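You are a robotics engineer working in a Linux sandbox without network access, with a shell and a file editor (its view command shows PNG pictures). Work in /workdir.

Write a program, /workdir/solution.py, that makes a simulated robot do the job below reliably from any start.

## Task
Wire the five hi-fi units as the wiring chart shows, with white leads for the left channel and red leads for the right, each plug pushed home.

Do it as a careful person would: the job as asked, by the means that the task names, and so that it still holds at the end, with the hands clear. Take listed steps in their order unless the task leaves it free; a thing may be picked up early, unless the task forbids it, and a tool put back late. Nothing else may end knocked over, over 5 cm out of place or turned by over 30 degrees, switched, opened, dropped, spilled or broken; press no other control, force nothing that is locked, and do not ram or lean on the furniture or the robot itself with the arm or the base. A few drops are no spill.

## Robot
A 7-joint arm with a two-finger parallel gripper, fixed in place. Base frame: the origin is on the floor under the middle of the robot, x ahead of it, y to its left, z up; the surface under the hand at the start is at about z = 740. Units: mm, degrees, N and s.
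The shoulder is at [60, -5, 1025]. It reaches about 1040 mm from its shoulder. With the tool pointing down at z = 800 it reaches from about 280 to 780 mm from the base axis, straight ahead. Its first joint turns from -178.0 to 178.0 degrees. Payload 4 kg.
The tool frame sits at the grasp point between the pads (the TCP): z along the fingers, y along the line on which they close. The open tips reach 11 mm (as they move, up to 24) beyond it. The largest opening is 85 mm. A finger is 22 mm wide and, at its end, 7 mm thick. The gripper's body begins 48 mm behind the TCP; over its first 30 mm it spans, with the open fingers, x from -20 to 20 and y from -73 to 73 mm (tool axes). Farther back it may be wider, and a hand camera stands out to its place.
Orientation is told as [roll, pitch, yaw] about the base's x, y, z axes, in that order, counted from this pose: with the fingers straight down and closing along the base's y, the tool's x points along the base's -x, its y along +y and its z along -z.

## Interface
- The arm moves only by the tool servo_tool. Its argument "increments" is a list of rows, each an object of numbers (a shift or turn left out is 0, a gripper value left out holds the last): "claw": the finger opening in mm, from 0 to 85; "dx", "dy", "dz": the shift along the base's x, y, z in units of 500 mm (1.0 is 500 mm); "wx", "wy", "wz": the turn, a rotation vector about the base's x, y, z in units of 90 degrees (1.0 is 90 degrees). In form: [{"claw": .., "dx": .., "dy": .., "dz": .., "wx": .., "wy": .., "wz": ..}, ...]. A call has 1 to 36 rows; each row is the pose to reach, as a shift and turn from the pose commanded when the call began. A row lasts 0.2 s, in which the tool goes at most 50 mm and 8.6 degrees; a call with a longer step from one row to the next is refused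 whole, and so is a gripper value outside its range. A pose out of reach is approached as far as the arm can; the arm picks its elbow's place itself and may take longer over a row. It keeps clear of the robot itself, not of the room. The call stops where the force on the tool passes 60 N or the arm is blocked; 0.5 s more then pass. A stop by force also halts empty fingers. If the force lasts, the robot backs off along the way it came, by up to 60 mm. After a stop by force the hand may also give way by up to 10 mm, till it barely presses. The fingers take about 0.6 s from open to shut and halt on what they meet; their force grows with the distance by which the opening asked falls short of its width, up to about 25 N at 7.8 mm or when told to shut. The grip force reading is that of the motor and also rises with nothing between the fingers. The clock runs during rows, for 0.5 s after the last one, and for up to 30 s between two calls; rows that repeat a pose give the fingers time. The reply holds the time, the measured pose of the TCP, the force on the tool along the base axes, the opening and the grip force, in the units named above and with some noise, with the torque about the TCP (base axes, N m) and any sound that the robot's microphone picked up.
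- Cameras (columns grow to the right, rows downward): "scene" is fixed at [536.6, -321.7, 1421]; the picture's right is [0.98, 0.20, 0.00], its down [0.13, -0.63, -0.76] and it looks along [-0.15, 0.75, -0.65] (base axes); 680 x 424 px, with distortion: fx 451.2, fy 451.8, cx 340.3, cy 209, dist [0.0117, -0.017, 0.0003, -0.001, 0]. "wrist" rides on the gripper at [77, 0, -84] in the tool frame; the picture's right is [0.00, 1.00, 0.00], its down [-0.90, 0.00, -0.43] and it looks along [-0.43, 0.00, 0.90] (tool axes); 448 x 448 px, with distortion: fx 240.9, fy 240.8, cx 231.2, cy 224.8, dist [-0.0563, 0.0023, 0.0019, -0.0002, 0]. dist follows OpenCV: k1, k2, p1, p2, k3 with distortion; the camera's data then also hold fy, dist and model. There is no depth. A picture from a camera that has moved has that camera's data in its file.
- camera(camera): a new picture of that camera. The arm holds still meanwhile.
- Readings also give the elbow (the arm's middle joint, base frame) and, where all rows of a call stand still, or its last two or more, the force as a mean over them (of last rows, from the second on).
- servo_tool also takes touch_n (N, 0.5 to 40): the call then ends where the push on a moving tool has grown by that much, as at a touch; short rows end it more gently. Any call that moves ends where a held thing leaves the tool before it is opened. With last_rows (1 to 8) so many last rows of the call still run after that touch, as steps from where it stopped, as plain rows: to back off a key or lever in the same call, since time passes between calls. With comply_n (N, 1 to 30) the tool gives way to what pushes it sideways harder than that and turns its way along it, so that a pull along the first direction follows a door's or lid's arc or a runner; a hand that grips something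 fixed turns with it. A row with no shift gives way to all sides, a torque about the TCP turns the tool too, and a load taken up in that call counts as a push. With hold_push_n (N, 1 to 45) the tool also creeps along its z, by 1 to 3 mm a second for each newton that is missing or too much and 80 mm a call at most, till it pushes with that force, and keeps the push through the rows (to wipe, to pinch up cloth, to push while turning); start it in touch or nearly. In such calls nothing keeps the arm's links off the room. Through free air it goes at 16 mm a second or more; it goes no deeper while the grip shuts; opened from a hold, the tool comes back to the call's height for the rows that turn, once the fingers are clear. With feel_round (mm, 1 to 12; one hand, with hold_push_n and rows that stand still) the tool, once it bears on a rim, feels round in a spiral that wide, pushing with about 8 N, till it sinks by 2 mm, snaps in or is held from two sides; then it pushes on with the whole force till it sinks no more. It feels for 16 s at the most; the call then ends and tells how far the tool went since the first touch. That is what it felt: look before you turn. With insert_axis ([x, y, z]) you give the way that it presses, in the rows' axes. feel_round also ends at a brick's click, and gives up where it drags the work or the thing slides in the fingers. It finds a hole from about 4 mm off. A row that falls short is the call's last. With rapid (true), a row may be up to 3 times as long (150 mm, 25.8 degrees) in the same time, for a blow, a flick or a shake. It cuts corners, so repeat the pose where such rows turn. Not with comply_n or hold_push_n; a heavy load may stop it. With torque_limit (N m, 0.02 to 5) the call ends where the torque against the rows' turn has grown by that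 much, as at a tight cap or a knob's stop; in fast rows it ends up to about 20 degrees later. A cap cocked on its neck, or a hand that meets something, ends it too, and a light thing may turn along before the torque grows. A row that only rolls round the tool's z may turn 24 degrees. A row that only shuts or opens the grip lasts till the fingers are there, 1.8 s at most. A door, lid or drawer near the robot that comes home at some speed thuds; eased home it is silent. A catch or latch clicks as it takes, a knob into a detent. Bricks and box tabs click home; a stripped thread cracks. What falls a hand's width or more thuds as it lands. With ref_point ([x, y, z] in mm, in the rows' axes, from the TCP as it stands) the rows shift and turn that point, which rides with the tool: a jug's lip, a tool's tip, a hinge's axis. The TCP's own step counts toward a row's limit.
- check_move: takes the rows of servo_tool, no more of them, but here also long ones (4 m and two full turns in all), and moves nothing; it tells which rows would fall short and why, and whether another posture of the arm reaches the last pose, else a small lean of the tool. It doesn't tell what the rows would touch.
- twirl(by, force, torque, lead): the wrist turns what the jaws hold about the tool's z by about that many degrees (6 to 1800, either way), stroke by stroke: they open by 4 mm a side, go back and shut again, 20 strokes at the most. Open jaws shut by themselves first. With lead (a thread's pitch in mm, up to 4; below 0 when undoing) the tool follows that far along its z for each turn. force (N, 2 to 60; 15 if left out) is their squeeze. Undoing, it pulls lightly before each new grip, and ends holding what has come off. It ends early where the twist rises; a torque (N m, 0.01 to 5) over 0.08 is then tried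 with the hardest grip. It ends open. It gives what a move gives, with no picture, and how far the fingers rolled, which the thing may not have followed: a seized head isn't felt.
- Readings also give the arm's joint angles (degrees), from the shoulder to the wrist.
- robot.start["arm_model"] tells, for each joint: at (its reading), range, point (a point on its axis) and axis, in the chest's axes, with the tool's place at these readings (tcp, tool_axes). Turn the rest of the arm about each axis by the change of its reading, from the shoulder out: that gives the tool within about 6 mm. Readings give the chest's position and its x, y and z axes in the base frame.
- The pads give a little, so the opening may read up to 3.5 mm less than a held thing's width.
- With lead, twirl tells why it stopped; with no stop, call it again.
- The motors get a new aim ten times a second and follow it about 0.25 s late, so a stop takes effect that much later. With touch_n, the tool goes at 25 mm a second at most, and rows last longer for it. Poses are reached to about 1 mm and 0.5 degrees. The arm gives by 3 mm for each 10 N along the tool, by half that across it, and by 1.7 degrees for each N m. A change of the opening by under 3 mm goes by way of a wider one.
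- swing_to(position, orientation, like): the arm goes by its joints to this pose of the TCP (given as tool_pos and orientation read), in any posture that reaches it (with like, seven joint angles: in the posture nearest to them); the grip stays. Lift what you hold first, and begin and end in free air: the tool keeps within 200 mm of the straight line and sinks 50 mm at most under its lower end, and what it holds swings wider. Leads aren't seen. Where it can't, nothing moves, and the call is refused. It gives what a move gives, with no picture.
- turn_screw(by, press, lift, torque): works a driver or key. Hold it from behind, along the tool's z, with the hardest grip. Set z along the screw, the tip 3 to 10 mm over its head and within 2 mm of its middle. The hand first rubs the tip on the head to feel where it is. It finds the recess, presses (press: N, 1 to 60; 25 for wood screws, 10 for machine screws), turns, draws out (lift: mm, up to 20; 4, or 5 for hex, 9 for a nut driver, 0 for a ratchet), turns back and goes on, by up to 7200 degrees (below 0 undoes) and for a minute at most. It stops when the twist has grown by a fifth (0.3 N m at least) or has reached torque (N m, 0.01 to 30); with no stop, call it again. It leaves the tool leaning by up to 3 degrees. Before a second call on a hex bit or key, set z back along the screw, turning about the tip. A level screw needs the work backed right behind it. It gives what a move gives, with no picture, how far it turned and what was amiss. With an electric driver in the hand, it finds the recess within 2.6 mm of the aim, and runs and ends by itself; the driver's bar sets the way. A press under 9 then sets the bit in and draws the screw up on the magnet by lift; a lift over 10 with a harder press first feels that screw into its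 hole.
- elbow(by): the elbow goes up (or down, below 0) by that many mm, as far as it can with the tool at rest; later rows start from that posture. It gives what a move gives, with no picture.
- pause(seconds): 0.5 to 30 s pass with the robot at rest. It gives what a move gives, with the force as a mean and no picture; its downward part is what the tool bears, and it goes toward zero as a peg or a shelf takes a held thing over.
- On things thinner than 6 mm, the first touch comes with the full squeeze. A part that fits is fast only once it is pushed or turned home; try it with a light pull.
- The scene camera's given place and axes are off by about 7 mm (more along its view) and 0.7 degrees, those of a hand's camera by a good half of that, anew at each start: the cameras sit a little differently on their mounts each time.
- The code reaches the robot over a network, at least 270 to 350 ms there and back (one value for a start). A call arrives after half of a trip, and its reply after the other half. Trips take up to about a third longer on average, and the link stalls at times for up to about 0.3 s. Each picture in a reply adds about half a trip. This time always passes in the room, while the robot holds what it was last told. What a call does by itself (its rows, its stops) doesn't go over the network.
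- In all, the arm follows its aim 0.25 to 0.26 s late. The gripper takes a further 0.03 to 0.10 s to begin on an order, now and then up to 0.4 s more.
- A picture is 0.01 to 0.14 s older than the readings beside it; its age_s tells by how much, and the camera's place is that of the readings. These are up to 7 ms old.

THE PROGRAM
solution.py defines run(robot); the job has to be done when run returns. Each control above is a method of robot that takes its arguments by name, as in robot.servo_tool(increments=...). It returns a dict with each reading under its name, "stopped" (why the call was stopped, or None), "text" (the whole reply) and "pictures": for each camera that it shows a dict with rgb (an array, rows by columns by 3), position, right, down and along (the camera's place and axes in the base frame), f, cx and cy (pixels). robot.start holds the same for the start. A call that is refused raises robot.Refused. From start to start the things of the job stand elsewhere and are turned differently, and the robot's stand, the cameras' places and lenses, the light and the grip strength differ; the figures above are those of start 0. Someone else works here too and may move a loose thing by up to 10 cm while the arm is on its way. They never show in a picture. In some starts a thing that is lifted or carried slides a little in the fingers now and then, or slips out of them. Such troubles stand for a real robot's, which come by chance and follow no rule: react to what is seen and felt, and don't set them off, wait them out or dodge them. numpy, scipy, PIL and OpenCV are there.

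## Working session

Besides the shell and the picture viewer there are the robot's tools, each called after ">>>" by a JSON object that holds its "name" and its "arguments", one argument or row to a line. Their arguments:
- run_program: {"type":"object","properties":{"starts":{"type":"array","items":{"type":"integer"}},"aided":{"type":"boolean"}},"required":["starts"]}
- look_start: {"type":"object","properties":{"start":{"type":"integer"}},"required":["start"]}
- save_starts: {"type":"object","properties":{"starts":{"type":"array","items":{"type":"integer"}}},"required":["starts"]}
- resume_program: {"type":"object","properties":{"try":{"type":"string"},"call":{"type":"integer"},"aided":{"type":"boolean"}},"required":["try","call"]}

Start 0 reads:
time_s: 0.0
tool_pos: [416.2, 195.1, 1055.1]
orientation: [0.0, 0.0, 0.0]
contact_force: [0.7, 0.4, 0.0]
torque: [-0.03, -0.03, 0.0]
finger_gap: 85.2
gripper_force: 0.2
joint angles: [2.0, 17.1, -35.8, 88.1, 10.1, 78.1, 141.3]
elbow: [181.0, -3.1, 1426.3]
chest position: [-0.0, -0.0, 1024.8]
chest axes: [[1.0, 0.0, 0.0], [0.0, 1.0, 0.0], [0.0, 0.0, 1.0]]
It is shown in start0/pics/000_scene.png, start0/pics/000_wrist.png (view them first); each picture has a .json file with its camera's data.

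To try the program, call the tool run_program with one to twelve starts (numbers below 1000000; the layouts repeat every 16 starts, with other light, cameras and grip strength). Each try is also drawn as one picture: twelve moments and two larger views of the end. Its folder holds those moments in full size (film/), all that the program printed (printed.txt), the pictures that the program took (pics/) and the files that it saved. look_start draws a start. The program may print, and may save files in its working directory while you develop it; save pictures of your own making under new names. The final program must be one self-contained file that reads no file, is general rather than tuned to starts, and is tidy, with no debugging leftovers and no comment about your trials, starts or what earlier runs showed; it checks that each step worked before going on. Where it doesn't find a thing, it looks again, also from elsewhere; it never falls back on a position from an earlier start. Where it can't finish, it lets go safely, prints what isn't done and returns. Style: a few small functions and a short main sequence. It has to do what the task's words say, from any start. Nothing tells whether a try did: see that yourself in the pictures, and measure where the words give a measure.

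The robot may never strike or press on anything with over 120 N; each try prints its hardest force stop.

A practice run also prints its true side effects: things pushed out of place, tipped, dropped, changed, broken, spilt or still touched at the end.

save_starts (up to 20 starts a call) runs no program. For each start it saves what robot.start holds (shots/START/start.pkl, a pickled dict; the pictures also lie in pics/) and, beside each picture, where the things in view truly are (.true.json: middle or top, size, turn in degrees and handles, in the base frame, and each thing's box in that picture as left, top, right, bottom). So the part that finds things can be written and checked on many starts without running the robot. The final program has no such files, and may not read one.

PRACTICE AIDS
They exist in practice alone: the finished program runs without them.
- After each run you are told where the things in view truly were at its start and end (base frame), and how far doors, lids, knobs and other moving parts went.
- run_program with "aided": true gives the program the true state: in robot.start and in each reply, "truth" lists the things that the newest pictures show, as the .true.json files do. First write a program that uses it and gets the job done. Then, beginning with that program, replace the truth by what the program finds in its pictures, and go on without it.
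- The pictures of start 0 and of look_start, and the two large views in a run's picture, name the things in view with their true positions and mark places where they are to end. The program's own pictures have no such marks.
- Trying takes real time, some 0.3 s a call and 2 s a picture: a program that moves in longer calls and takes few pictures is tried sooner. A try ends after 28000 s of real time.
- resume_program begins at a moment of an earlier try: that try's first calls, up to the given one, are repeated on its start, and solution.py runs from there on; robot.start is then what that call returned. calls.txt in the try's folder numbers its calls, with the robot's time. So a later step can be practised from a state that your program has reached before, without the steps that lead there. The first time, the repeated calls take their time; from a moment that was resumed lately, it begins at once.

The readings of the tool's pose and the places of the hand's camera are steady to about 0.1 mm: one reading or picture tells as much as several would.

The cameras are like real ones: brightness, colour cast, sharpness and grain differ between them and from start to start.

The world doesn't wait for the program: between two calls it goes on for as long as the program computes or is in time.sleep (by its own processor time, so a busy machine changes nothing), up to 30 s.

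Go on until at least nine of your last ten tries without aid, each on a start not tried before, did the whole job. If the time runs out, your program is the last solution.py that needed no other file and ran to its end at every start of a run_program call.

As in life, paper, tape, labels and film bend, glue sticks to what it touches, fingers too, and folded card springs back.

```bash
cd /workdir; ls -laR . | head -50; cat start0/pics/*.json; nproc; free -g; python3 -c "import cv2, scipy, numpy; print(cv2.__version__, scipy.__version__, numpy.__version__)"; pip list 2>/dev/null
```

```text
.:
total 16
drwxr-xr-x  4 agent agent 4096 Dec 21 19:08 .
drwxr-xr-x 22 root  root  4096 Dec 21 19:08 ..
drwxr-xr-x  2 agent agent 4096 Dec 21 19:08 pics
drwxr-xr-x  3 agent agent 4096 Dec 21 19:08 start0

./pics:
total 8
drwxr-xr-x 2 agent agent 4096 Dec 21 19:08 .
drwxr-xr-x 4 agent agent 4096 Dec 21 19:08 ..

./start0:
total 12
drwxr-xr-x 3 agent agent 4096 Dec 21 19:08 .
drwxr-xr-x 4 agent agent 4096 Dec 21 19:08 ..
drwxr-xr-x 2 agent agent 4096 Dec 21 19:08 pics

./start0/pics:
total 720
drwxr-xr-x 2 agent agent   4096 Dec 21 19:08 .
drwxr-xr-x 3 agent agent   4096 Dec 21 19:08 ..
-rw-r--r-- 1 agent agent    270 Jan  1  1970 000_scene.json
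-rw-r--r-- 1 agent agent 417171 Jan  1  1970 000_scene.png
-rw-r--r-- 1 agent agent    271 Jan  1  1970 000_wrist.json
-rw-r--r-- 1 agent agent 299831 Jan  1  1970 000_wrist.png
{"position": [536.6, -321.7, 1421.0], "right": [0.9805, 0.1964, 0.0], "down": [0.1268, -0.633, -0.7637], "along": [-0.15, 0.7488, -0.6456], "f": 451.2, "cx": 340.3, "cy": 209.0, "fy": 451.8, "dist": [0.0117, -0.017, 0.0003, -0.001, 0], "model": "radial", "age_s": 0.056}{"position": [339.8, 195.9, 1141.2], "right": [0.001, 1.0, 0.0012], "down": [0.9025, -0.0013, 0.4306], "along": [0.4306, 0.0007, -0.9025], "f": 240.9, "cx": 231.2, "cy": 224.8, "fy": 240.8, "dist": [-0.0563, 0.0023, 0.0019, -0.0002, 0], "model": "radial", "age_s": 0.036}2
               total        used        free      shared  buff/cache   available
Mem:               3           0           3           0           0           3
Swap:              0           0           0
4.12.0 1.16.1 2.3.5
```

View /workdir/start0/pics/000_scene.png

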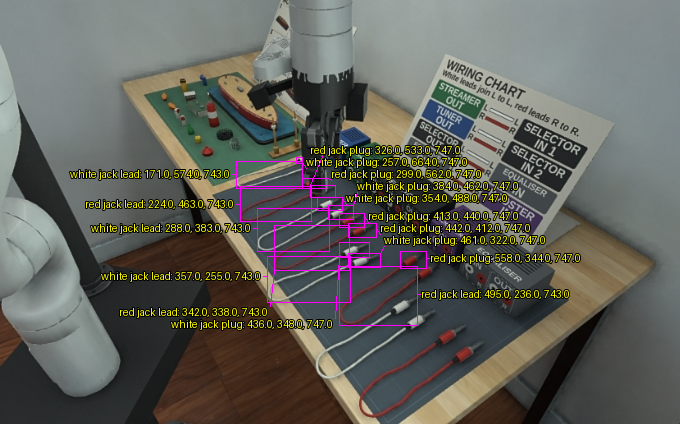

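View /workdir/start0/pics/000_wrist.png

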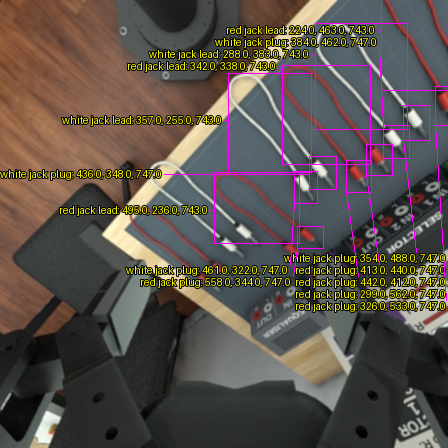

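>>> {"name": "save_starts", "arguments": {
  "starts": [0,1,2,3,4,5,6,7,8,9,10,11,12,13,14,15]
}}

```text
shots/0: start.pkl, pics/000_scene.true.json, pics/000_wrist.true.json
shots/1: start.pkl, pics/000_scene.true.json, pics/000_wrist.true.json
shots/2: start.pkl, pics/000_scene.true.json, pics/000_wrist.true.json
shots/3: start.pkl, pics/000_scene.true.json, pics/000_wrist.true.json
shots/4: start.pkl, pics/000_scene.true.json, pics/000_wrist.true.json
shots/5: start.pkl, pics/000_scene.true.json, pics/000_wrist.true.json
shots/6: start.pkl, pics/000_scene.true.json, pics/000_wrist.true.json
shots/7: start.pkl, pics/000_scene.true.json, pics/000_wrist.true.json
shots/8: start.pkl, pics/000_scene.true.json, pics/000_wrist.true.json
shots/9: start.pkl, pics/000_scene.true.json, pics/000_wrist.true.json
shots/10: start.pkl, pics/000_scene.true.json, pics/000_wrist.true.json
shots/11: start.pkl, pics/000_scene.true.json, pics/000_wrist.true.json
shots/12: start.pkl, pics/000_scene.true.json, pics/000_wrist.true.json
shots/13: start.pkl, pics/000_scene.true.json, pics/000_wrist.true.json
shots/14: start.pkl, pics/000_scene.true.json, pics/000_wrist.true.json
shots/15: start.pkl, pics/000_scene.true.json, pics/000_wrist.true.json
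```

```bash
cd /workdir; ls -R shots/0; cat shots/0/pics/000_scene.true.json; echo; cat shots/0/pics/000_wrist.true.json; python3 -c "
import pickle
s=pickle.load(open('shots/0/start.pkl','rb'))
for k,v in s.items():
    if k=='pictures':
        for c,p in v.items(): print(c,{a:(b if a!='rgb' else b.shape) for a,b in p.items()})
    else: print(k,v)
"
python3 -c "
import cv2,numpy as np
ims=[cv2.imread(f'shots/{i}/pics/000_scene.png') for i in range(16)]
print([i.shape for i in ims])
for k in range(4):
    a=ims[4*k:4*k+4]
    cv2.imwrite(f'pics/scenes{k}.png',np.vstack([np.hstack(a[:2]),np.hstack(a[2:])]))
"
```

```text
shots/0:
pics
start.pkl

shots/0/pics:
000_scene.json
000_scene.png
000_scene.true.json
000_wrist.json
000_wrist.png
000_wrist.true.json
{"time_s": 0.0, "things": [{"name": "white jack lead", "centre": [288.0, 383.0, 743.0], "corners": [[229.0, 343.0, 742.0], [253.0, 316.0, 742.0], [362.0, 437.0, 747.0], [332.0, 463.0, 747.0]], "top_z": 747.0, "box": [257, 208, 329, 251]}, {"name": "white jack plug", "centre": [354.0, 488.0, 747.0], "size": [14.0, 14.0, 70.0], "yaw": 139.0, "tilt": 90, "foot_top_z": [740.0, 754.0], "box": [317, 197, 342, 210]}, {"name": "white jack plug", "centre": [384.0, 462.0, 747.0], "size": [14.0, 14.0, 70.0], "yaw": 139.0, "tilt": 90, "foot_top_z": [740.0, 754.0], "box": [328, 205, 353, 219]}, {"name": "red jack lead", "centre": [342.0, 338.0, 743.0], "corners": [[282.0, 293.0, 742.0], [298.0, 272.0, 742.0], [418.0, 388.0, 747.0], [390.0, 416.0, 747.0]], "top_z": 747.0, "box": [274, 225, 349, 270]}, {"name": "red jack plug", "centre": [413.0, 440.0, 747.0], "size": [14.0, 14.0, 70.0], "yaw": 137.0, "tilt": 90, "foot_top_z": [740.0, 754.0], "box": [339, 213, 364, 227]}, {"name": "red jack plug", "centre": [442.0, 412.0, 747.0], "size":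 [14.0, 14.0, 70.0], "yaw": 135.0, "tilt": 90, "foot_top_z": [740.0, 754.0], "box": [348, 223, 376, 237]}, {"name": "white jack lead", "centre": [171.0, 574.0, 743.0], "corners": [[123.0, 516.0, 742.0], [255.0, 612.0, 747.0], [231.0, 644.0, 747.0], [105.0, 547.0, 742.0]], "top_z": 747.0, "box": [236, 161, 302, 188]}, {"name": "white jack plug", "centre": [257.0, 664.0, 747.0], "size": [14.0, 14.0, 70.0], "yaw": 127.0, "tilt": 90, "foot_top_z": [740.0, 754.0], "box": [296, 157, 302, 163]}, {"name": "red jack lead", "centre": [224.0, 463.0, 743.0], "corners": [[162.0, 420.0, 742.0], [182.0, 399.0, 742.0], [302.0, 510.0, 747.0], [275.0, 539.0, 747.0]], "top_z": 747.0, "box": [240, 186, 311, 221]}, {"name": "red jack plug", "centre": [299.0, 562.0, 747.0], "size": [14.0, 14.0, 70.0], "yaw": 134.0, "tilt": 90, "foot_top_z": [740.0, 754.0], "box": [302, 178, 327, 188]}, {"name": "red jack plug", "centre": [326.0, 533.0, 747.0], "size": [14.0, 14.0, 70.0], "yaw": 134.0, "tilt": 90, "foot_top_z": [740.0, 754.0], "box": [310, 185, 335, 197]}, {"name": "white jack lead", "centre": [357.0, 255.0, 743.0], "corners": [[314.0, 193.0, 742.0], [435.0, 303.0, 747.0], [413.0, 325.0, 747.0], [293.0, 221.0, 742.0]], "top_z": 747.0, "box": [267, 256, 350, 302]}, {"name": "white jack plug", "centre": [436.0, 348.0, 747.0], "size": [14.0, 14.0, 70.0], "yaw": 134.0, "tilt": 90, "foot_top_z": [740.0, 754.0], "box": [339, 242, 369, 257]}, {"name": "white jack plug", "centre": [461.0, 322.0, 747.0], "size": [14.0, 14.0, 70.0], "yaw": 127.0, "tilt": 90, "foot_top_z": [740.0, 754.0], "box": [348, 253, 380, 267]}, {"name": "red jack lead", "centre": [495.0, 236.0, 743.0], "corners": [[438.0, 187.0, 742.0], [455.0, 168.0, 742.0], [567.0, 292.0, 747.0], [536.0, 318.0, 747.0]], "top_z": 747.0, "box": [339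, 266, 417, 325]}, {"name": "red jack plug", "centre": [558.0, 344.0, 747.0], "size": [14.0, 14.0, 70.0], "yaw": 140.0, "tilt": 90, "foot_top_z": [740.0, 754.0], "box": [400, 251, 426, 268]}]}
{"time_s": 0.0, "things": [{"name": "white jack lead", "centre": [288.0, 383.0, 743.0], "corners": [[229.0, 343.0, 742.0], [253.0, 316.0, 742.0], [362.0, 437.0, 747.0], [332.0, 463.0, 747.0]], "top_z": 747.0, "box": [315, 23, 407, 129]}, {"name": "white jack plug", "centre": [354.0, 488.0, 747.0], "size": [14.0, 14.0, 70.0], "yaw": 139.0, "tilt": 90, "foot_top_z": [740.0, 754.0], "box": [403, 105, 429, 140]}, {"name": "white jack plug", "centre": [384.0, 462.0, 747.0], "size": [14.0, 14.0, 70.0], "yaw": 139.0, "tilt": 90, "foot_top_z": [740.0, 754.0], "box": [383, 125, 409, 158]}, {"name": "red jack lead", "centre": [342.0, 338.0, 743.0], "corners": [[282.0, 293.0, 742.0], [298.0, 272.0, 742.0], [418.0, 388.0, 747.0], [390.0, 416.0, 747.0]], "top_z": 747.0, "box": [282, 65, 370, 164]}, {"name": "red jack plug", "centre": [413.0, 440.0, 747.0], "size": [14.0, 14.0, 70.0], "yaw": 137.0, "tilt": 90, "foot_top_z": [740.0, 754.0], "box": [366, 144, 392, 175]}, {"name": "red jack plug", "centre": [442.0, 412.0, 747.0], "size": [14.0, 14.0, 70.0], "yaw": 135.0, "tilt": 90, "foot_top_z": [740.0, 754.0], "box": [346, 160, 371, 192]}, {"name": "white jack lead", "centre": [171.0, 574.0, 743.0], "corners": [[123.0, 516.0, 742.0], [255.0, 612.0, 747.0], [231.0, 644.0, 747.0], [105.0, 547.0, 742.0]], "top_z": 747.0}, {"name": "white jack plug", "centre": [257.0, 664.0, 747.0], "size": [14.0, 14.0, 70.0], "yaw": 127.0, "tilt": 90, "foot_top_z": [740.0, 754.0]}, {"name": "red jack lead", "centre": [224.0, 463.0, 743.0], "corners": [[162.0, 420.0, 742.0], [182.0, 399.0, 742.0], [302.0, 510.0, 747.0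], [275.0, 539.0, 747.0]], "top_z": 747.0, "box": [381, -13, 464, 90]}, {"name": "red jack plug", "centre": [299.0, 562.0, 747.0], "size": [14.0, 14.0, 70.0], "yaw": 134.0, "tilt": 90, "foot_top_z": [740.0, 754.0], "box": [458, 67, 472, 100]}, {"name": "red jack plug", "centre": [326.0, 533.0, 747.0], "size": [14.0, 14.0, 70.0], "yaw": 134.0, "tilt": 90, "foot_top_z": [740.0, 754.0], "box": [435, 86, 458, 125]}, {"name": "white jack lead", "centre": [357.0, 255.0, 743.0], "corners": [[314.0, 193.0, 742.0], [435.0, 303.0, 747.0], [413.0, 325.0, 747.0], [293.0, 221.0, 742.0]], "top_z": 747.0, "box": [228, 73, 311, 172]}, {"name": "white jack plug", "centre": [436.0, 348.0, 747.0], "size": [14.0, 14.0, 70.0], "yaw": 134.0, "tilt": 90, "foot_top_z": [740.0, 754.0], "box": [309, 156, 336, 189]}, {"name": "white jack plug", "centre": [461.0, 322.0, 747.0], "size": [14.0, 14.0, 70.0], "yaw": 127.0, "tilt": 90, "foot_top_z": [740.0, 754.0], "box": [294, 171, 317, 203]}, {"name": "red jack lead", "centre": [495.0, 236.0, 743.0], "corners": [[438.0, 187.0, 742.0], [455.0, 168.0, 742.0], [567.0, 292.0, 747.0], [536.0, 318.0, 747.0]], "top_z": 747.0, "box": [214, 172, 299, 243]}, {"name": "red jack plug", "centre": [558.0, 344.0, 747.0], "size": [14.0, 14.0, 70.0], "yaw": 140.0, "tilt": 90, "foot_top_z": [740.0, 754.0], "box": [297, 226, 323, 248]}]}stopped None
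text time_s: 0.0
tool_pos: [416.2, 195.1, 1055.1]
orientation: [0.0, 0.0, 0.0]
contact_force: [0.7, 0.4, 0.0]
torque: [-0.03, -0.03, 0.0]
finger_gap: 85.2
gripper_force: 0.2
joint angles: [2.0, 17.1, -35.8, 88.1, 10.1, 78.1, 141.3]
elbow: [181.0, -3.1, 1426.3]
chest position: [-0.0, -0.0, 1024.8]
chest axes: [[1.0, 0.0, 0.0], [0.0, 1.0, 0.0], [0.0, 0.0, 1.0]]
time_s 0.0
tool_pos [416.2, 195.1, 1055.1]
orientation [0.0, 0.0, 0.0]
contact_force [0.7, 0.4, 0.0]
torque [-0.03, -0.03, 0.0]
finger_gap 85.2
gripper_force 0.2
joint angles [2.0, 17.1, -35.8, 88.1, 10.1, 78.1, 141.3]
elbow [181.0, -3.1, 1426.3]
chest position [-0.0, -0.0, 1024.8]
chest axes [[1.0, 0.0, 0.0], [0.0, 1.0, 0.0], [0.0, 0.0, 1.0]]
scene {'position': array([ 536.6, -321.7, 1421. ]), 'right': array([0.9805, 0.1964, 0.    ]), 'down': array([ 0.1268, -0.633 , -0.7637]), 'along': array([-0.15  ,  0.7488, -0.6456]), 'f': 451.2, 'cx': 340.3, 'cy': 209.0, 'fy': 451.8, 'dist': array([ 0.0117, -0.017 ,  0.0003, -0.001 ,  0.    ]), 'model': 'radial', 'age_s': 0.056, 'rgb': (424, 680, 3)}
wrist {'position': array([ 339.8,  195.9, 1141.2]), 'right': array([0.001 , 1.    , 0.0012]), 'down': array([ 0.9025, -0.0013,  0.4306]), 'along': array([ 4.306e-01,  7.000e-04, -9.025e-01]), 'f': 240.9, 'cx': 231.2, 'cy': 224.8, 'fy': 240.8, 'dist': array([-0.0563,  0.0023,  0.0019, -0.0002,  0.    ]), 'model': 'radial', 'age_s': 0.036, 'rgb': (448, 448, 3)}
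arm_model {'at': [2.02, 17.06, -35.76, 88.09, 10.1, 78.11, 141.34], 'range': [[-175.0, 175.0], [-126.0, 126.0], [-175.0, 175.0], [2.0, 145.0], [-175.0, 175.0], [-117.0, 117.0], [-175.0, 175.0]], 'point': [[60.0, 0.0, -128.4], [60.2, -5.4, 0.0], [122.1, -9.6, 201.1], [180.1, -2.3, 403.3], [335.6, 130.1, 361.5], [416.4, 195.0, 339.7], [416.3, 195.1, 172.2]], 'axis': [[0.0, 0.0, 1.0], [-0.0352, 0.9994, 0.0], [-0.2932, -0.0103, -0.956], [-0.5869, 0.7913, 0.1715], [-0.7641, -0.6114, 0.206], [-0.6248, 0.7808, -0.0002], [-0.0002, 0.0001, 1.0]], 'slides': [False, False, False, False, False, False, False], 'tcp': [416.3, 195.1, 30.2], 'tool_axes': [[-1.0, 0.0, -0.0002], [0.0, 1.0, -0.0001], [0.0002, -0.0001, -1.0]]}
[(424, 680, 3), (424, 680, 3), (424, 680, 3), (424, 680, 3), (424, 680, 3), (424, 680, 3), (424, 680, 3), (424, 680, 3), (424, 680, 3), (424, 680, 3), (424, 680, 3), (424, 680, 3), (424, 680, 3), (424, 680, 3), (424, 680, 3), (424, 680, 3)]
```

View /workdir/pics/scenes0.png

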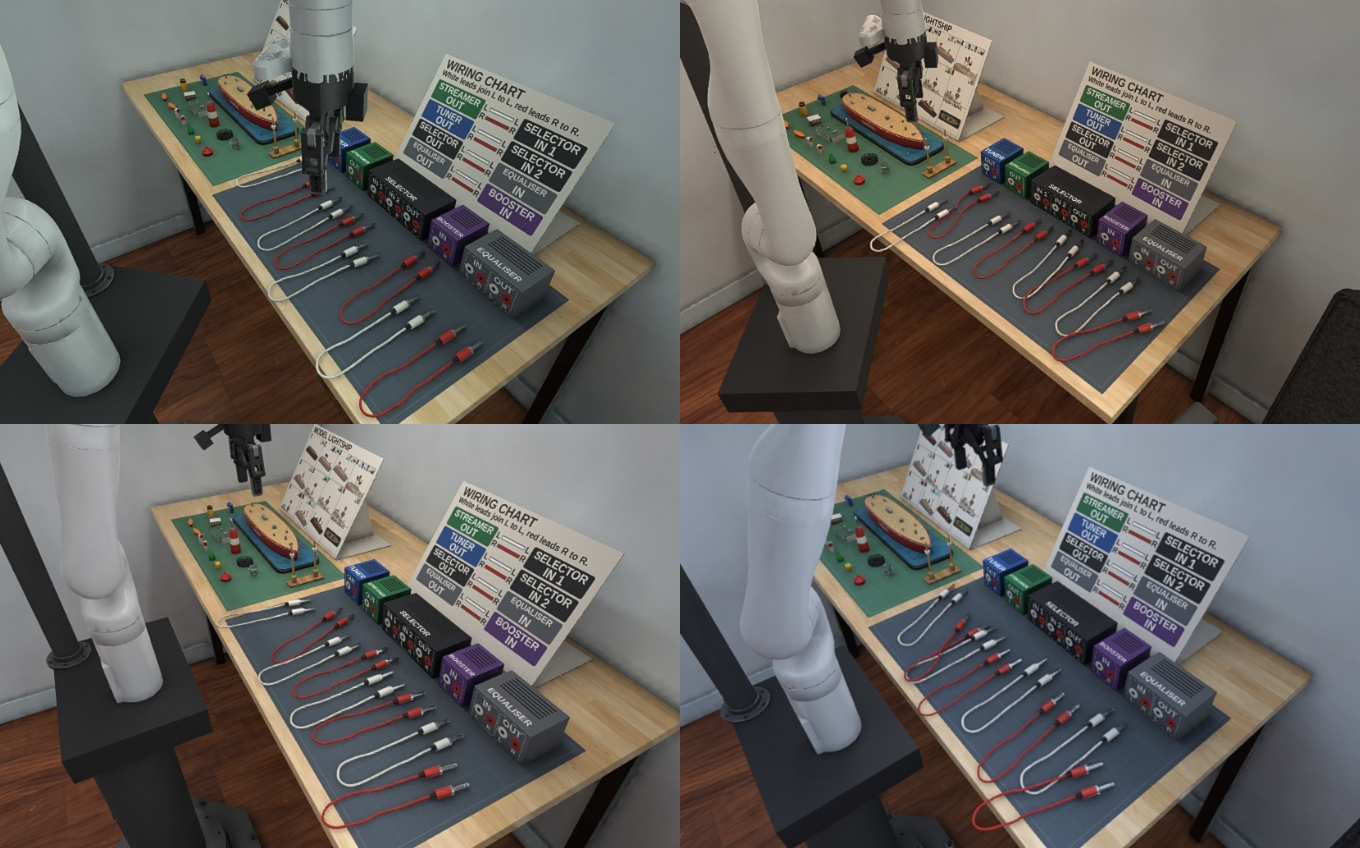

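View /workdir/pics/scenes1.png

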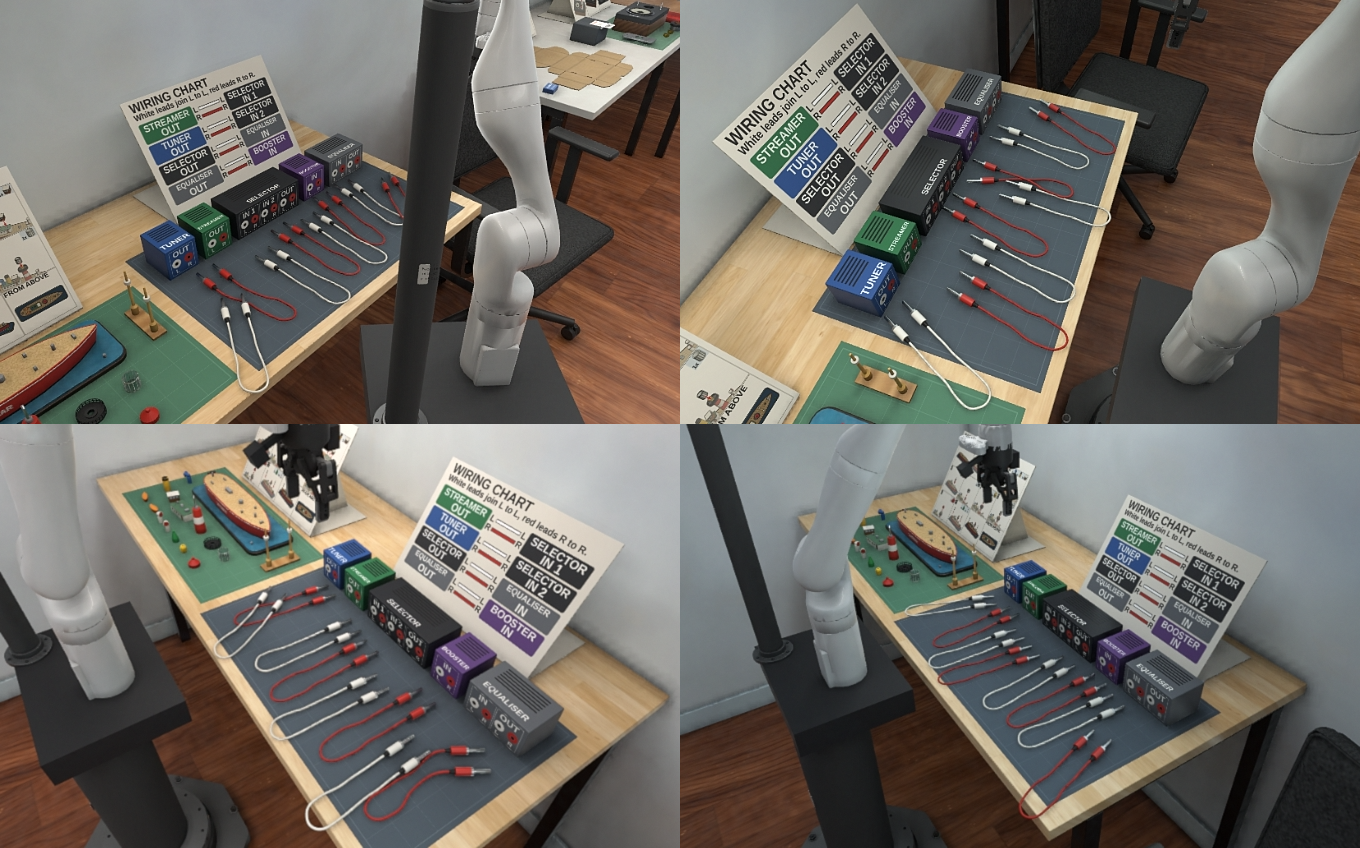

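View /workdir/pics/scenes2.png

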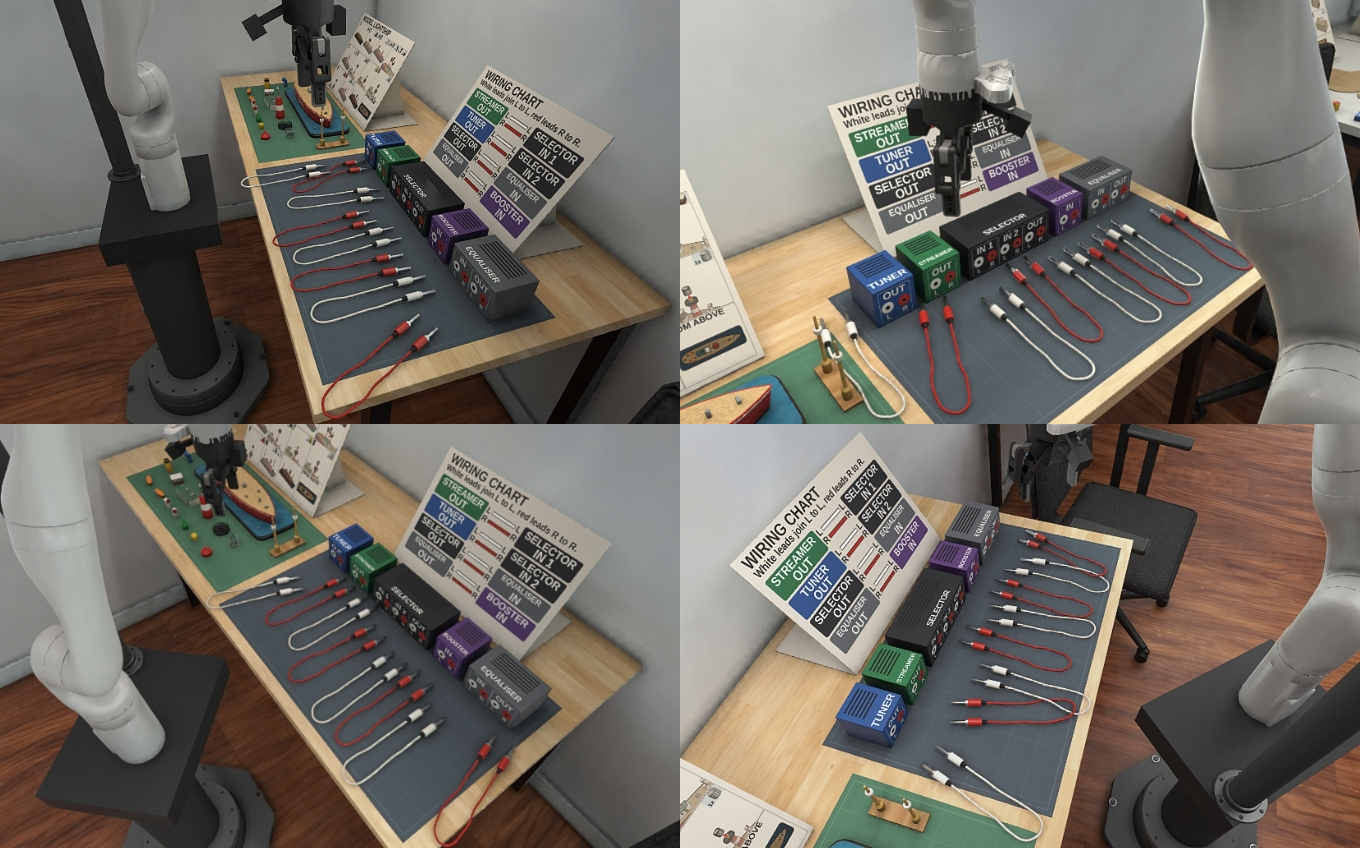

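View /workdir/pics/scenes3.png

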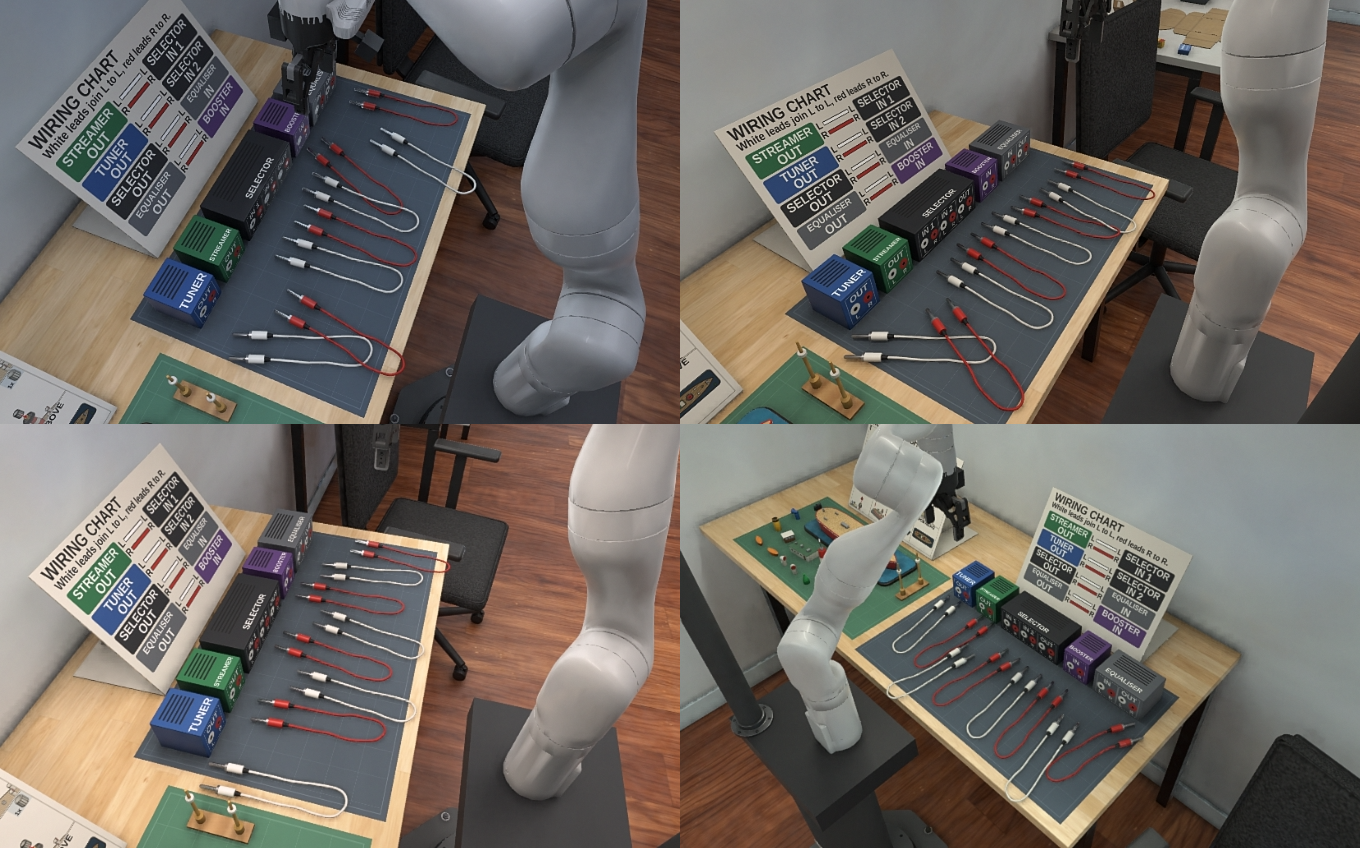

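```bash
cd /workdir; python3 -c "
import cv2,numpy as np,pickle,json
ims=[cv2.imread(f'shots/{i}/pics/000_wrist.png') for i in range(16)]
for k in range(2):
    a=ims[8*k:8*k+8]
    cv2.imwrite(f'pics/wrists{k}.png',np.vstack([np.hstack(a[:4]),np.hstack(a[4:])]))
names=set()
for i in range(16):
    s=pickle.load(open(f'shots/{i}/start.pkl','rb'))
    p=s['pictures']
    print(i,s['tool_pos'],s['orientation'],s['joint angles'],s['chest position'],s['arm_model']['point'][1],'scene',p['scene']['position'],p['scene']['f'],'wrist',(p['wrist']['position']-s['tool_pos']).round(1),p['wrist']['along'],p['wrist']['f'])
    t=json.load(open(f'shots/{i}/pics/000_scene.true.json'))['things']
    for x in t: names.add(x['name'])
    print('   ',len(t), [ (x['centre'],x['yaw'],x['tilt']) for x in t if 'plug' in x['name']][:3])
print(names)
"
```

```text
0 [416.2, 195.1, 1055.1] [0.0, 0.0, 0.0] [2.0, 17.1, -35.8, 88.1, 10.1, 78.1, 141.3] [-0.0, -0.0, 1024.8] [60.2, -5.4, 0.0] scene [ 536.6 -321.7 1421. ] 451.2 wrist [-76.4   0.8  86.1] [ 4.306e-01  7.000e-04 -9.025e-01] 240.9
    16 [([354.0, 488.0, 747.0], 139.0, 90), ([384.0, 462.0, 747.0], 139.0, 90), ([413.0, 440.0, 747.0], 137.0, 90)]
1 [269.9, 262.2, 1112.0] [0.0, 0.0, 0.0] [50.9, 3.0, -0.2, 91.3, 0.0, 85.7, 128.9] [0.2, 0.1, 1024.9] [64.2, -3.4, 0.0] scene [ 447.8 -726.4 1676.4] 571.4 wrist [-77.5  -0.2  85.8] [ 0.4293 -0.0015 -0.9032] 240.9
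    16 [([424.0, 337.0, 747.0], 128.0, 90), ([449.0, 306.0, 747.0], 128.0, 90), ([504.0, 308.0, 747.0], 134.0, 90)]
2 [391.2, 166.6, 1043.7] [0.0, 0.0, 0.0] [-7.4, 13.2, -42.0, 95.6, 9.2, 74.7, 143.7] [0.1, -0.0, 1024.8] [59.3, -5.3, 0.0] scene [  92.9 -796.3 1399.6] 473.0 wrist [-76.4  -0.6  86.5] [ 0.43    0.0022 -0.9028] 240.9
    16 [([478.0, -66.0, 747.0], 95.0, 90), ([481.0, -106.0, 747.0], 95.0, 90), ([527.0, -144.0, 747.0], 91.0, 90)]
3 [453.8, 74.3, 1111.2] [0.0, 0.0, 0.0] [-32.6, 22.6, -65.4, 79.6, 20.5, 90.5, 149.2] [-0.0, 0.1, 1024.6] [57.1, -4.5, 0.0] scene [  15.  -631.7 1466.3] 466.9 wrist [-76.2   0.   86.4] [ 4.308e-01  6.000e-04 -9.024e-01] 240.9
    16 [([427.0, 48.0, 747.0], 89.0, 90), ([426.0, 8.0, 747.0], 88.0, 90), ([407.0, -32.0, 747.0], 91.0, 90)]
4 [538.9, -68.5, 1030.4] [0.0, 0.0, 0.0] [17.8, 28.2, 42.9, 78.6, -19.0, 80.5, -155.3] [-0.1, 0.0, 1024.8] [61.6, -5.1, 0.0] scene [-603.2  303.7 1565.3] 571.4 wrist [-76.1  -0.1  85.8] [ 0.4313 -0.0013 -0.9022] 240.9
    16 [([347.0, 403.0, 747.0], 139.0, 90), ([377.0, 377.0, 747.0], 139.0, 90), ([436.0, 374.0, 747.0], 137.0, 90)]
5 [228.6, -399.0, 1094.2] [0.0, 0.0, 0.0] [-51.0, 16.8, 23.0, 78.6, -6.5, 85.9, -106.4] [-0.1, 0.1, 1024.8] [55.8, -3.4, 0.0] scene [ 247.5  354.4 1550.1] 474.6 wrist [-77.2   0.2  85.8] [ 0.4293 -0.0012 -0.9032] 240.9
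    16 [([478.0, -58.0, 747.0], 81.0, 90), ([472.0, -97.0, 747.0], 81.0, 90), ([556.0, -140.0, 747.0], 77.0, 90)]
6 [440.1, -133.2, 1071.6] [0.0, 0.0, 0.0] [-1.0, 13.0, 23.9, 87.8, -5.3, 80.3, -154.7] [0.0, -0.2, 1024.9] [59.9, -5.4, 0.0] scene [  71.2 -763.  1475.5] 489.6 wrist [-77.5  -0.8  85.8] [ 4.313e-01 -7.000e-04 -9.023e-01] 240.9
    16 [([515.0, -117.0, 747.0], 87.0, 90), ([513.0, -157.0, 747.0], 87.0, 90), ([505.0, -190.0, 747.0], 90.0, 90)]
7 [501.7, 69.1, 1016.4] [0.0, 0.0, 0.0] [-24.6, 29.2, -53.0, 85.6, 23.6, 76.9, 149.8] [0.0, 0.0, 1024.9] [57.8, -4.9, 0.0] scene [ -152.4 -1053.9  1551.6] 571.4 wrist [-76.3  -0.3  85.6] [ 4.316e-01  2.000e-04 -9.021e-01] 240.9
    16 [([433.0, -64.0, 747.0], 87.0, 90), ([430.0, -104.0, 747.0], 87.0, 90), ([427.0, -140.0, 747.0], 83.0, 90)]
8 [351.8, -296.1, 1096.2] [0.0, 0.0, 0.0] [-44.4, 14.0, 1.7, 80.9, -0.4, 85.0, -133.9] [0.0, 0.0, 1025.0] [56.2, -3.8, 0.0] scene [ 191.  -952.  1349.2] 427.4 wrist [-76.3  -1.   86.7] [ 4.304e-01  4.000e-04 -9.027e-01] 240.9
    16 [([534.0, -109.0, 747.0], 82.0, 90), ([528.0, -148.0, 747.0], 82.0, 90), ([473.0, -197.0, 747.0], 94.0, 90)]
9 [417.0, -327.3, 1016.5] [-0.1, 0.0, 0.0] [-27.2, 26.0, 24.3, 80.0, -10.7, 76.2, -128.1] [0.0, 0.1, 1024.8] [57.5, -4.8, 0.0] scene [ 282.1  331.8 1401. ] 571.4 wrist [-76.2   0.3  86.1] [ 0.432  -0.0027 -0.9019] 240.9
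    16 [([384.0, -395.0, 747.0], 44.0, 90), ([355.0, -423.0, 747.0], 44.0, 90), ([354.0, -489.0, 747.0], 37.0, 90)]
10 [155.6, 432.7, 1008.4] [0.0, 0.0, 0.0] [77.2, 20.3, -0.2, 88.6, 0.1, 71.2, 102.6] [-0.0, -0.0, 1024.9] [65.2, -1.2, 0.0] scene [ 509.9 -334.4 1589.4] 465.8 wrist [-77.6  -0.4  86.3] [ 4.311e-01 -5.000e-04 -9.022e-01] 240.9
    16 [([435.0, 420.0, 747.0], 132.0, 90), ([462.0, 391.0, 747.0], 132.0, 90), ([461.0, 331.0, 747.0], 129.0, 90)]
11 [476.4, 261.4, 1056.0] [0.0, 0.0, 0.0] [21.5, 26.5, -17.5, 71.5, 7.8, 83.2, 141.8] [0.1, 0.2, 1024.8] [62.0, -5.0, 0.0] scene [-107.5  619.1 1543.5] 464.1 wrist [-76.8   0.9  86.5] [ 4.305e-01  5.000e-04 -9.026e-01] 240.9
    16 [([344.0, 458.0, 747.0], 137.0, 90), ([368.0, 431.0, 747.0], 133.0, 90), ([441.0, 445.0, 747.0], 133.0, 90)]
12 [500.9, -210.9, 1051.6] [0.0, 0.0, 0.0] [-5.0, 26.8, 34.4, 74.2, -14.8, 83.4, -141.8] [0.1, -0.1, 1024.7] [59.5, -5.4, 0.0] scene [ 265.7  287.8 1603.9] 511.4 wrist [-77.   -0.7  85.7] [ 4.301e-01 -4.000e-04 -9.028e-01] 240.9
    16 [([497.0, -63.0, 747.0], 94.0, 90), ([500.0, -103.0, 747.0], 94.0, 90), ([493.0, -139.0, 747.0], 87.0, 90)]
13 [394.8, -235.8, 1116.5] [0.0, 0.0, 0.0] [-12.2, 13.7, 31.1, 79.4, -7.0, 88.8, -137.3] [0.1, -0.1, 1024.8] [58.9, -5.3, 0.0] scene [  95.8  519.3 1422. ] 498.7 wrist [-76.2  -0.6  86.2] [ 0.4315  0.0012 -0.9021] 240.9
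    16 [([509.0, 36.0, 747.0], 86.0, 90), ([506.0, -4.0, 747.0], 86.0, 90), ([519.0, -41.0, 747.0], 82.0, 90)]
14 [394.7, -310.0, 1110.8] [0.0, 0.0, 0.1] [-30.1, 19.9, 20.0, 71.0, -6.7, 90.2, -131.0] [-0.1, 0.0, 1024.9] [57.3, -4.7, 0.0] scene [ 283.3  429.1 1510.5] 488.5 wrist [-77.6  -0.4  85.9] [ 0.4289  0.0017 -0.9034] 240.9
    16 [([469.0, -58.0, 747.0], 87.0, 90), ([466.0, -98.0, 747.0], 87.0, 90), ([530.0, -144.0, 747.0], 83.0, 90)]
15 [434.0, 39.1, 1081.4] [0.0, 0.0, 0.0] [126.2, -32.0, 86.2, 91.8, 32.0, 90.5, 139.7] [-0.2, -0.1, 1024.7] [64.3, 3.2, 0.0] scene [-209.5 -766.8 1790.2] 571.4 wrist [-76.9  -0.7  85.8] [ 4.300e-01  7.000e-04 -9.028e-01] 240.9
    16 [([403.0, -6.0, 747.0], 87.0, 90), ([389.0, -41.0, 747.0], 81.0, 90), ([460.0, -91.0, 747.0], 84.0, 90)]
{'red jack plug', 'red jack lead', 'white jack lead', 'white jack plug'}
```

View /workdir/pics/wrists0.png

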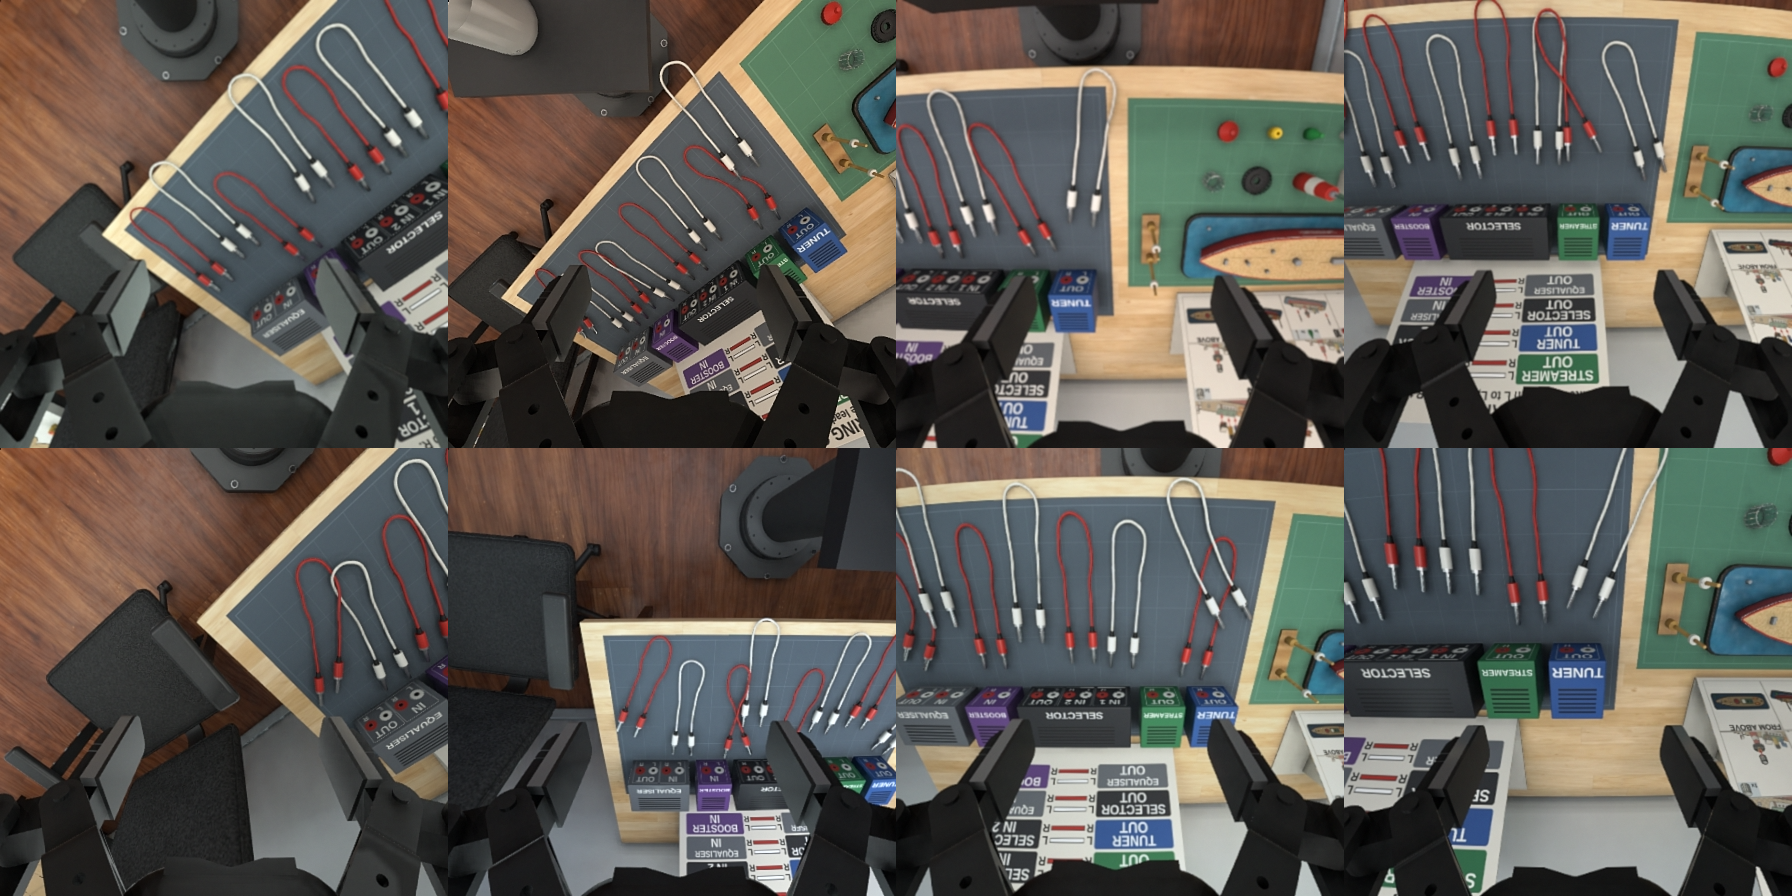

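```bash
mkdir -p /workdir/dev; cd /workdir; cat > dev/lib.py <<'E'
import numpy as np, cv2, pickle, json
def load(i): return pickle.load(open(f'/workdir/shots/{i}/start.pkl','rb'))
def loadpic(path):
    d=json.load(open(path.replace('.png','.json')))
    d={k:(np.array(v) if isinstance(v,list) else v) for k,v in d.items()}
    d['rgb']=cv2.imread(path)[:,:,::-1].copy()
    return d
def project(p,X):
    X=np.asarray(X,float)-p['position']
    z=X@p['along']; x=X@p['right']/z; y=X@p['down']/z
    k1,k2,p1,p2,k3=p['dist']; r=x*x+y*y; g=1+k1*r+k2*r*r+k3*r**3
    u=x*g+2*p1*x*y+p2*(r+2*x*x); v=y*g+p1*(r+2*y*y)+2*p2*x*y
    out=np.stack([u*p['f']+p['cx'],v*p['fy']+p['cy']],-1)
    out[(z<=1)|(r>2.5)]=-1e4
    return out
def ray(p,uv):
    K=np.array([[p['f'],0,p['cx']],[0,p['fy'],p['cy']],[0,0,1]])
    n=cv2.undistortPoints(np.asarray(uv,float).reshape(-1,1,2),K,np.array(p['dist'],float)).reshape(-1,2)
    d=n[:,:1]*p['right']+n[:,1:]*p['down']+p['along']
    return d/np.linalg.norm(d,axis=1,keepdims=True)
def onz(p,uv,z):
    d=ray(p,uv); return p['position']+d*((z-p['position'][2])/d[:,2:])
def ortho(p,o,ex,ey,w,h,s=1.0):
    a,b=np.meshgrid(np.arange(w)*s,np.arange(h)*s)
    X=np.asarray(o,float)+a[...,None]*np.asarray(ex,float)+b[...,None]*np.asarray(ey,float)
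    uv=project(p,X).astype(np.float32)
    return cv2.remap(p['rgb'],uv[...,0],uv[...,1],cv2.INTER_CUBIC)
def save(n,im): cv2.imwrite('/workdir/pics/'+n,np.ascontiguousarray(im[:,:,::-1]) if im.ndim==3 else im)
E
python3 -c "
import sys; sys.path.insert(0,'dev')
from lib import *
out=[]
for i in (0,5):
    s=load(i);p=s['pictures']['scene']
    im=ortho(p,[1000,800,740],[0,-1,0],[-1,0,0],800,500,2.0)
    for x in range(0,1001,100): cv2.line(im,(0,(1000-x)//2),(8,(1000-x)//2),(255,255,0)); cv2.putText(im,str(x),(10,(1000-x)//2),0,.35,(255,255,0))
    for y in range(-800,801,100): cv2.line(im,((800-y)//2,0),((800-y)//2,8),(255,255,0)); cv2.putText(im,str(y),((800-y)//2,20),0,.35,(255,255,0))
    out.append(im)
save('o.png',np.vstack(out))
"
```

```text
(no output)
```

View /workdir/pics/o.png

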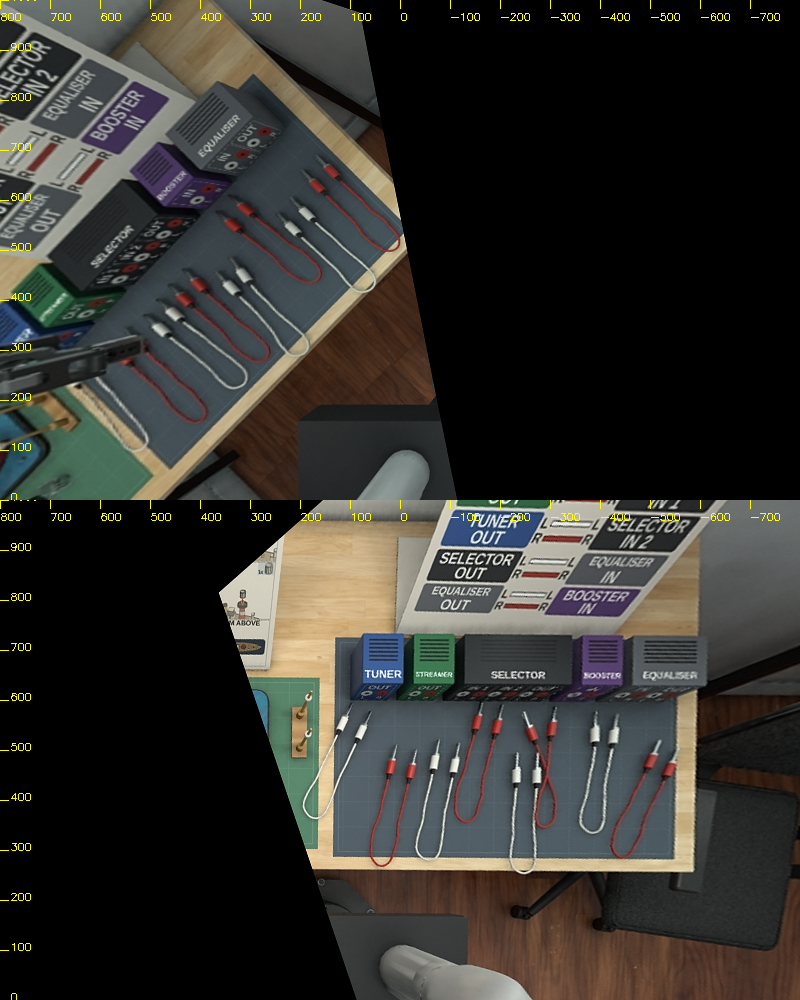

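```bash
cd /workdir; cat > dev/head.py <<'E'
import numpy as np, cv2, time
from scipy.spatial.transform import Rotation as Rot
R0=np.diag([-1.,1,-1])
def rot(o): return Rot.from_euler('xyz',o,degrees=True).as_matrix()@R0
class Arm:
    def __init__(s,robot):
        s.r=robot; s.last=robot.start; s.sync()
    def sync(s):
        s.p=np.array(s.last['tool_pos'],float); s.R=rot(s.last['orientation'])
    def go(s,p,R=None,claw=None,step=40,hold=1,**kw):
        p=np.array(p,float); R=s.R if R is None else R
        d=p-s.p; w=Rot.from_matrix(R@s.R.T).as_rotvec(degrees=True)
        n=int(max(1,np.ceil(np.linalg.norm(d)/step),np.ceil(np.linalg.norm(w)/8)))
        rows=[]
        for f in list(np.arange(1,n+1)/n)+[1]*hold:
            r=dict(zip(('dx','dy','dz','wx','wy','wz'),map(float,np.r_[d*f/500,w*f/90])))
            if claw is not None: r['claw']=float(claw)
            rows.append(r)
        t=time.time()
        s.last=s.r.servo_tool(increments=rows,**kw)
        s.p,s.R=p,R
        print('go',p.round(1),'->',s.last['text'].replace('\n',' | '),list(s.last.get('pictures',{})),round(time.time()-t,2))
        if s.last['stopped']: s.sync()
        return s.last
    def pic(s,c='wrist'):
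        t=time.time()
        r=s.r.camera(camera=c); print('pic',r['text'].replace('\n',' | '),round(time.time()-t,2)); return r['pictures'][c]
E
cat dev/head.py > solution.py; cat >> solution.py <<'E'
def run(robot):
    a=Arm(robot)
    a.go([520,-400,900],rot([0,0,0])); a.pic()
    a.go([520,-200,900]); a.pic()
    a.go([520,0,900]); a.pic()
    for y in (50,-50,-150,-250,-350,-450):
        a.go([560,y,815],rot([0,-30,0])); a.pic()
    a.pic('scene')
    a.go([570,-450,800],rot([0,0,0]),claw=14); a.pic()
    a.go([570,-150,800],rot([0,0,0]),claw=24); a.pic()
    a.pic('scene')
    print(robot.check_move(increments=[dict(dy=.1)]))
E
```

```text
(no output)
```

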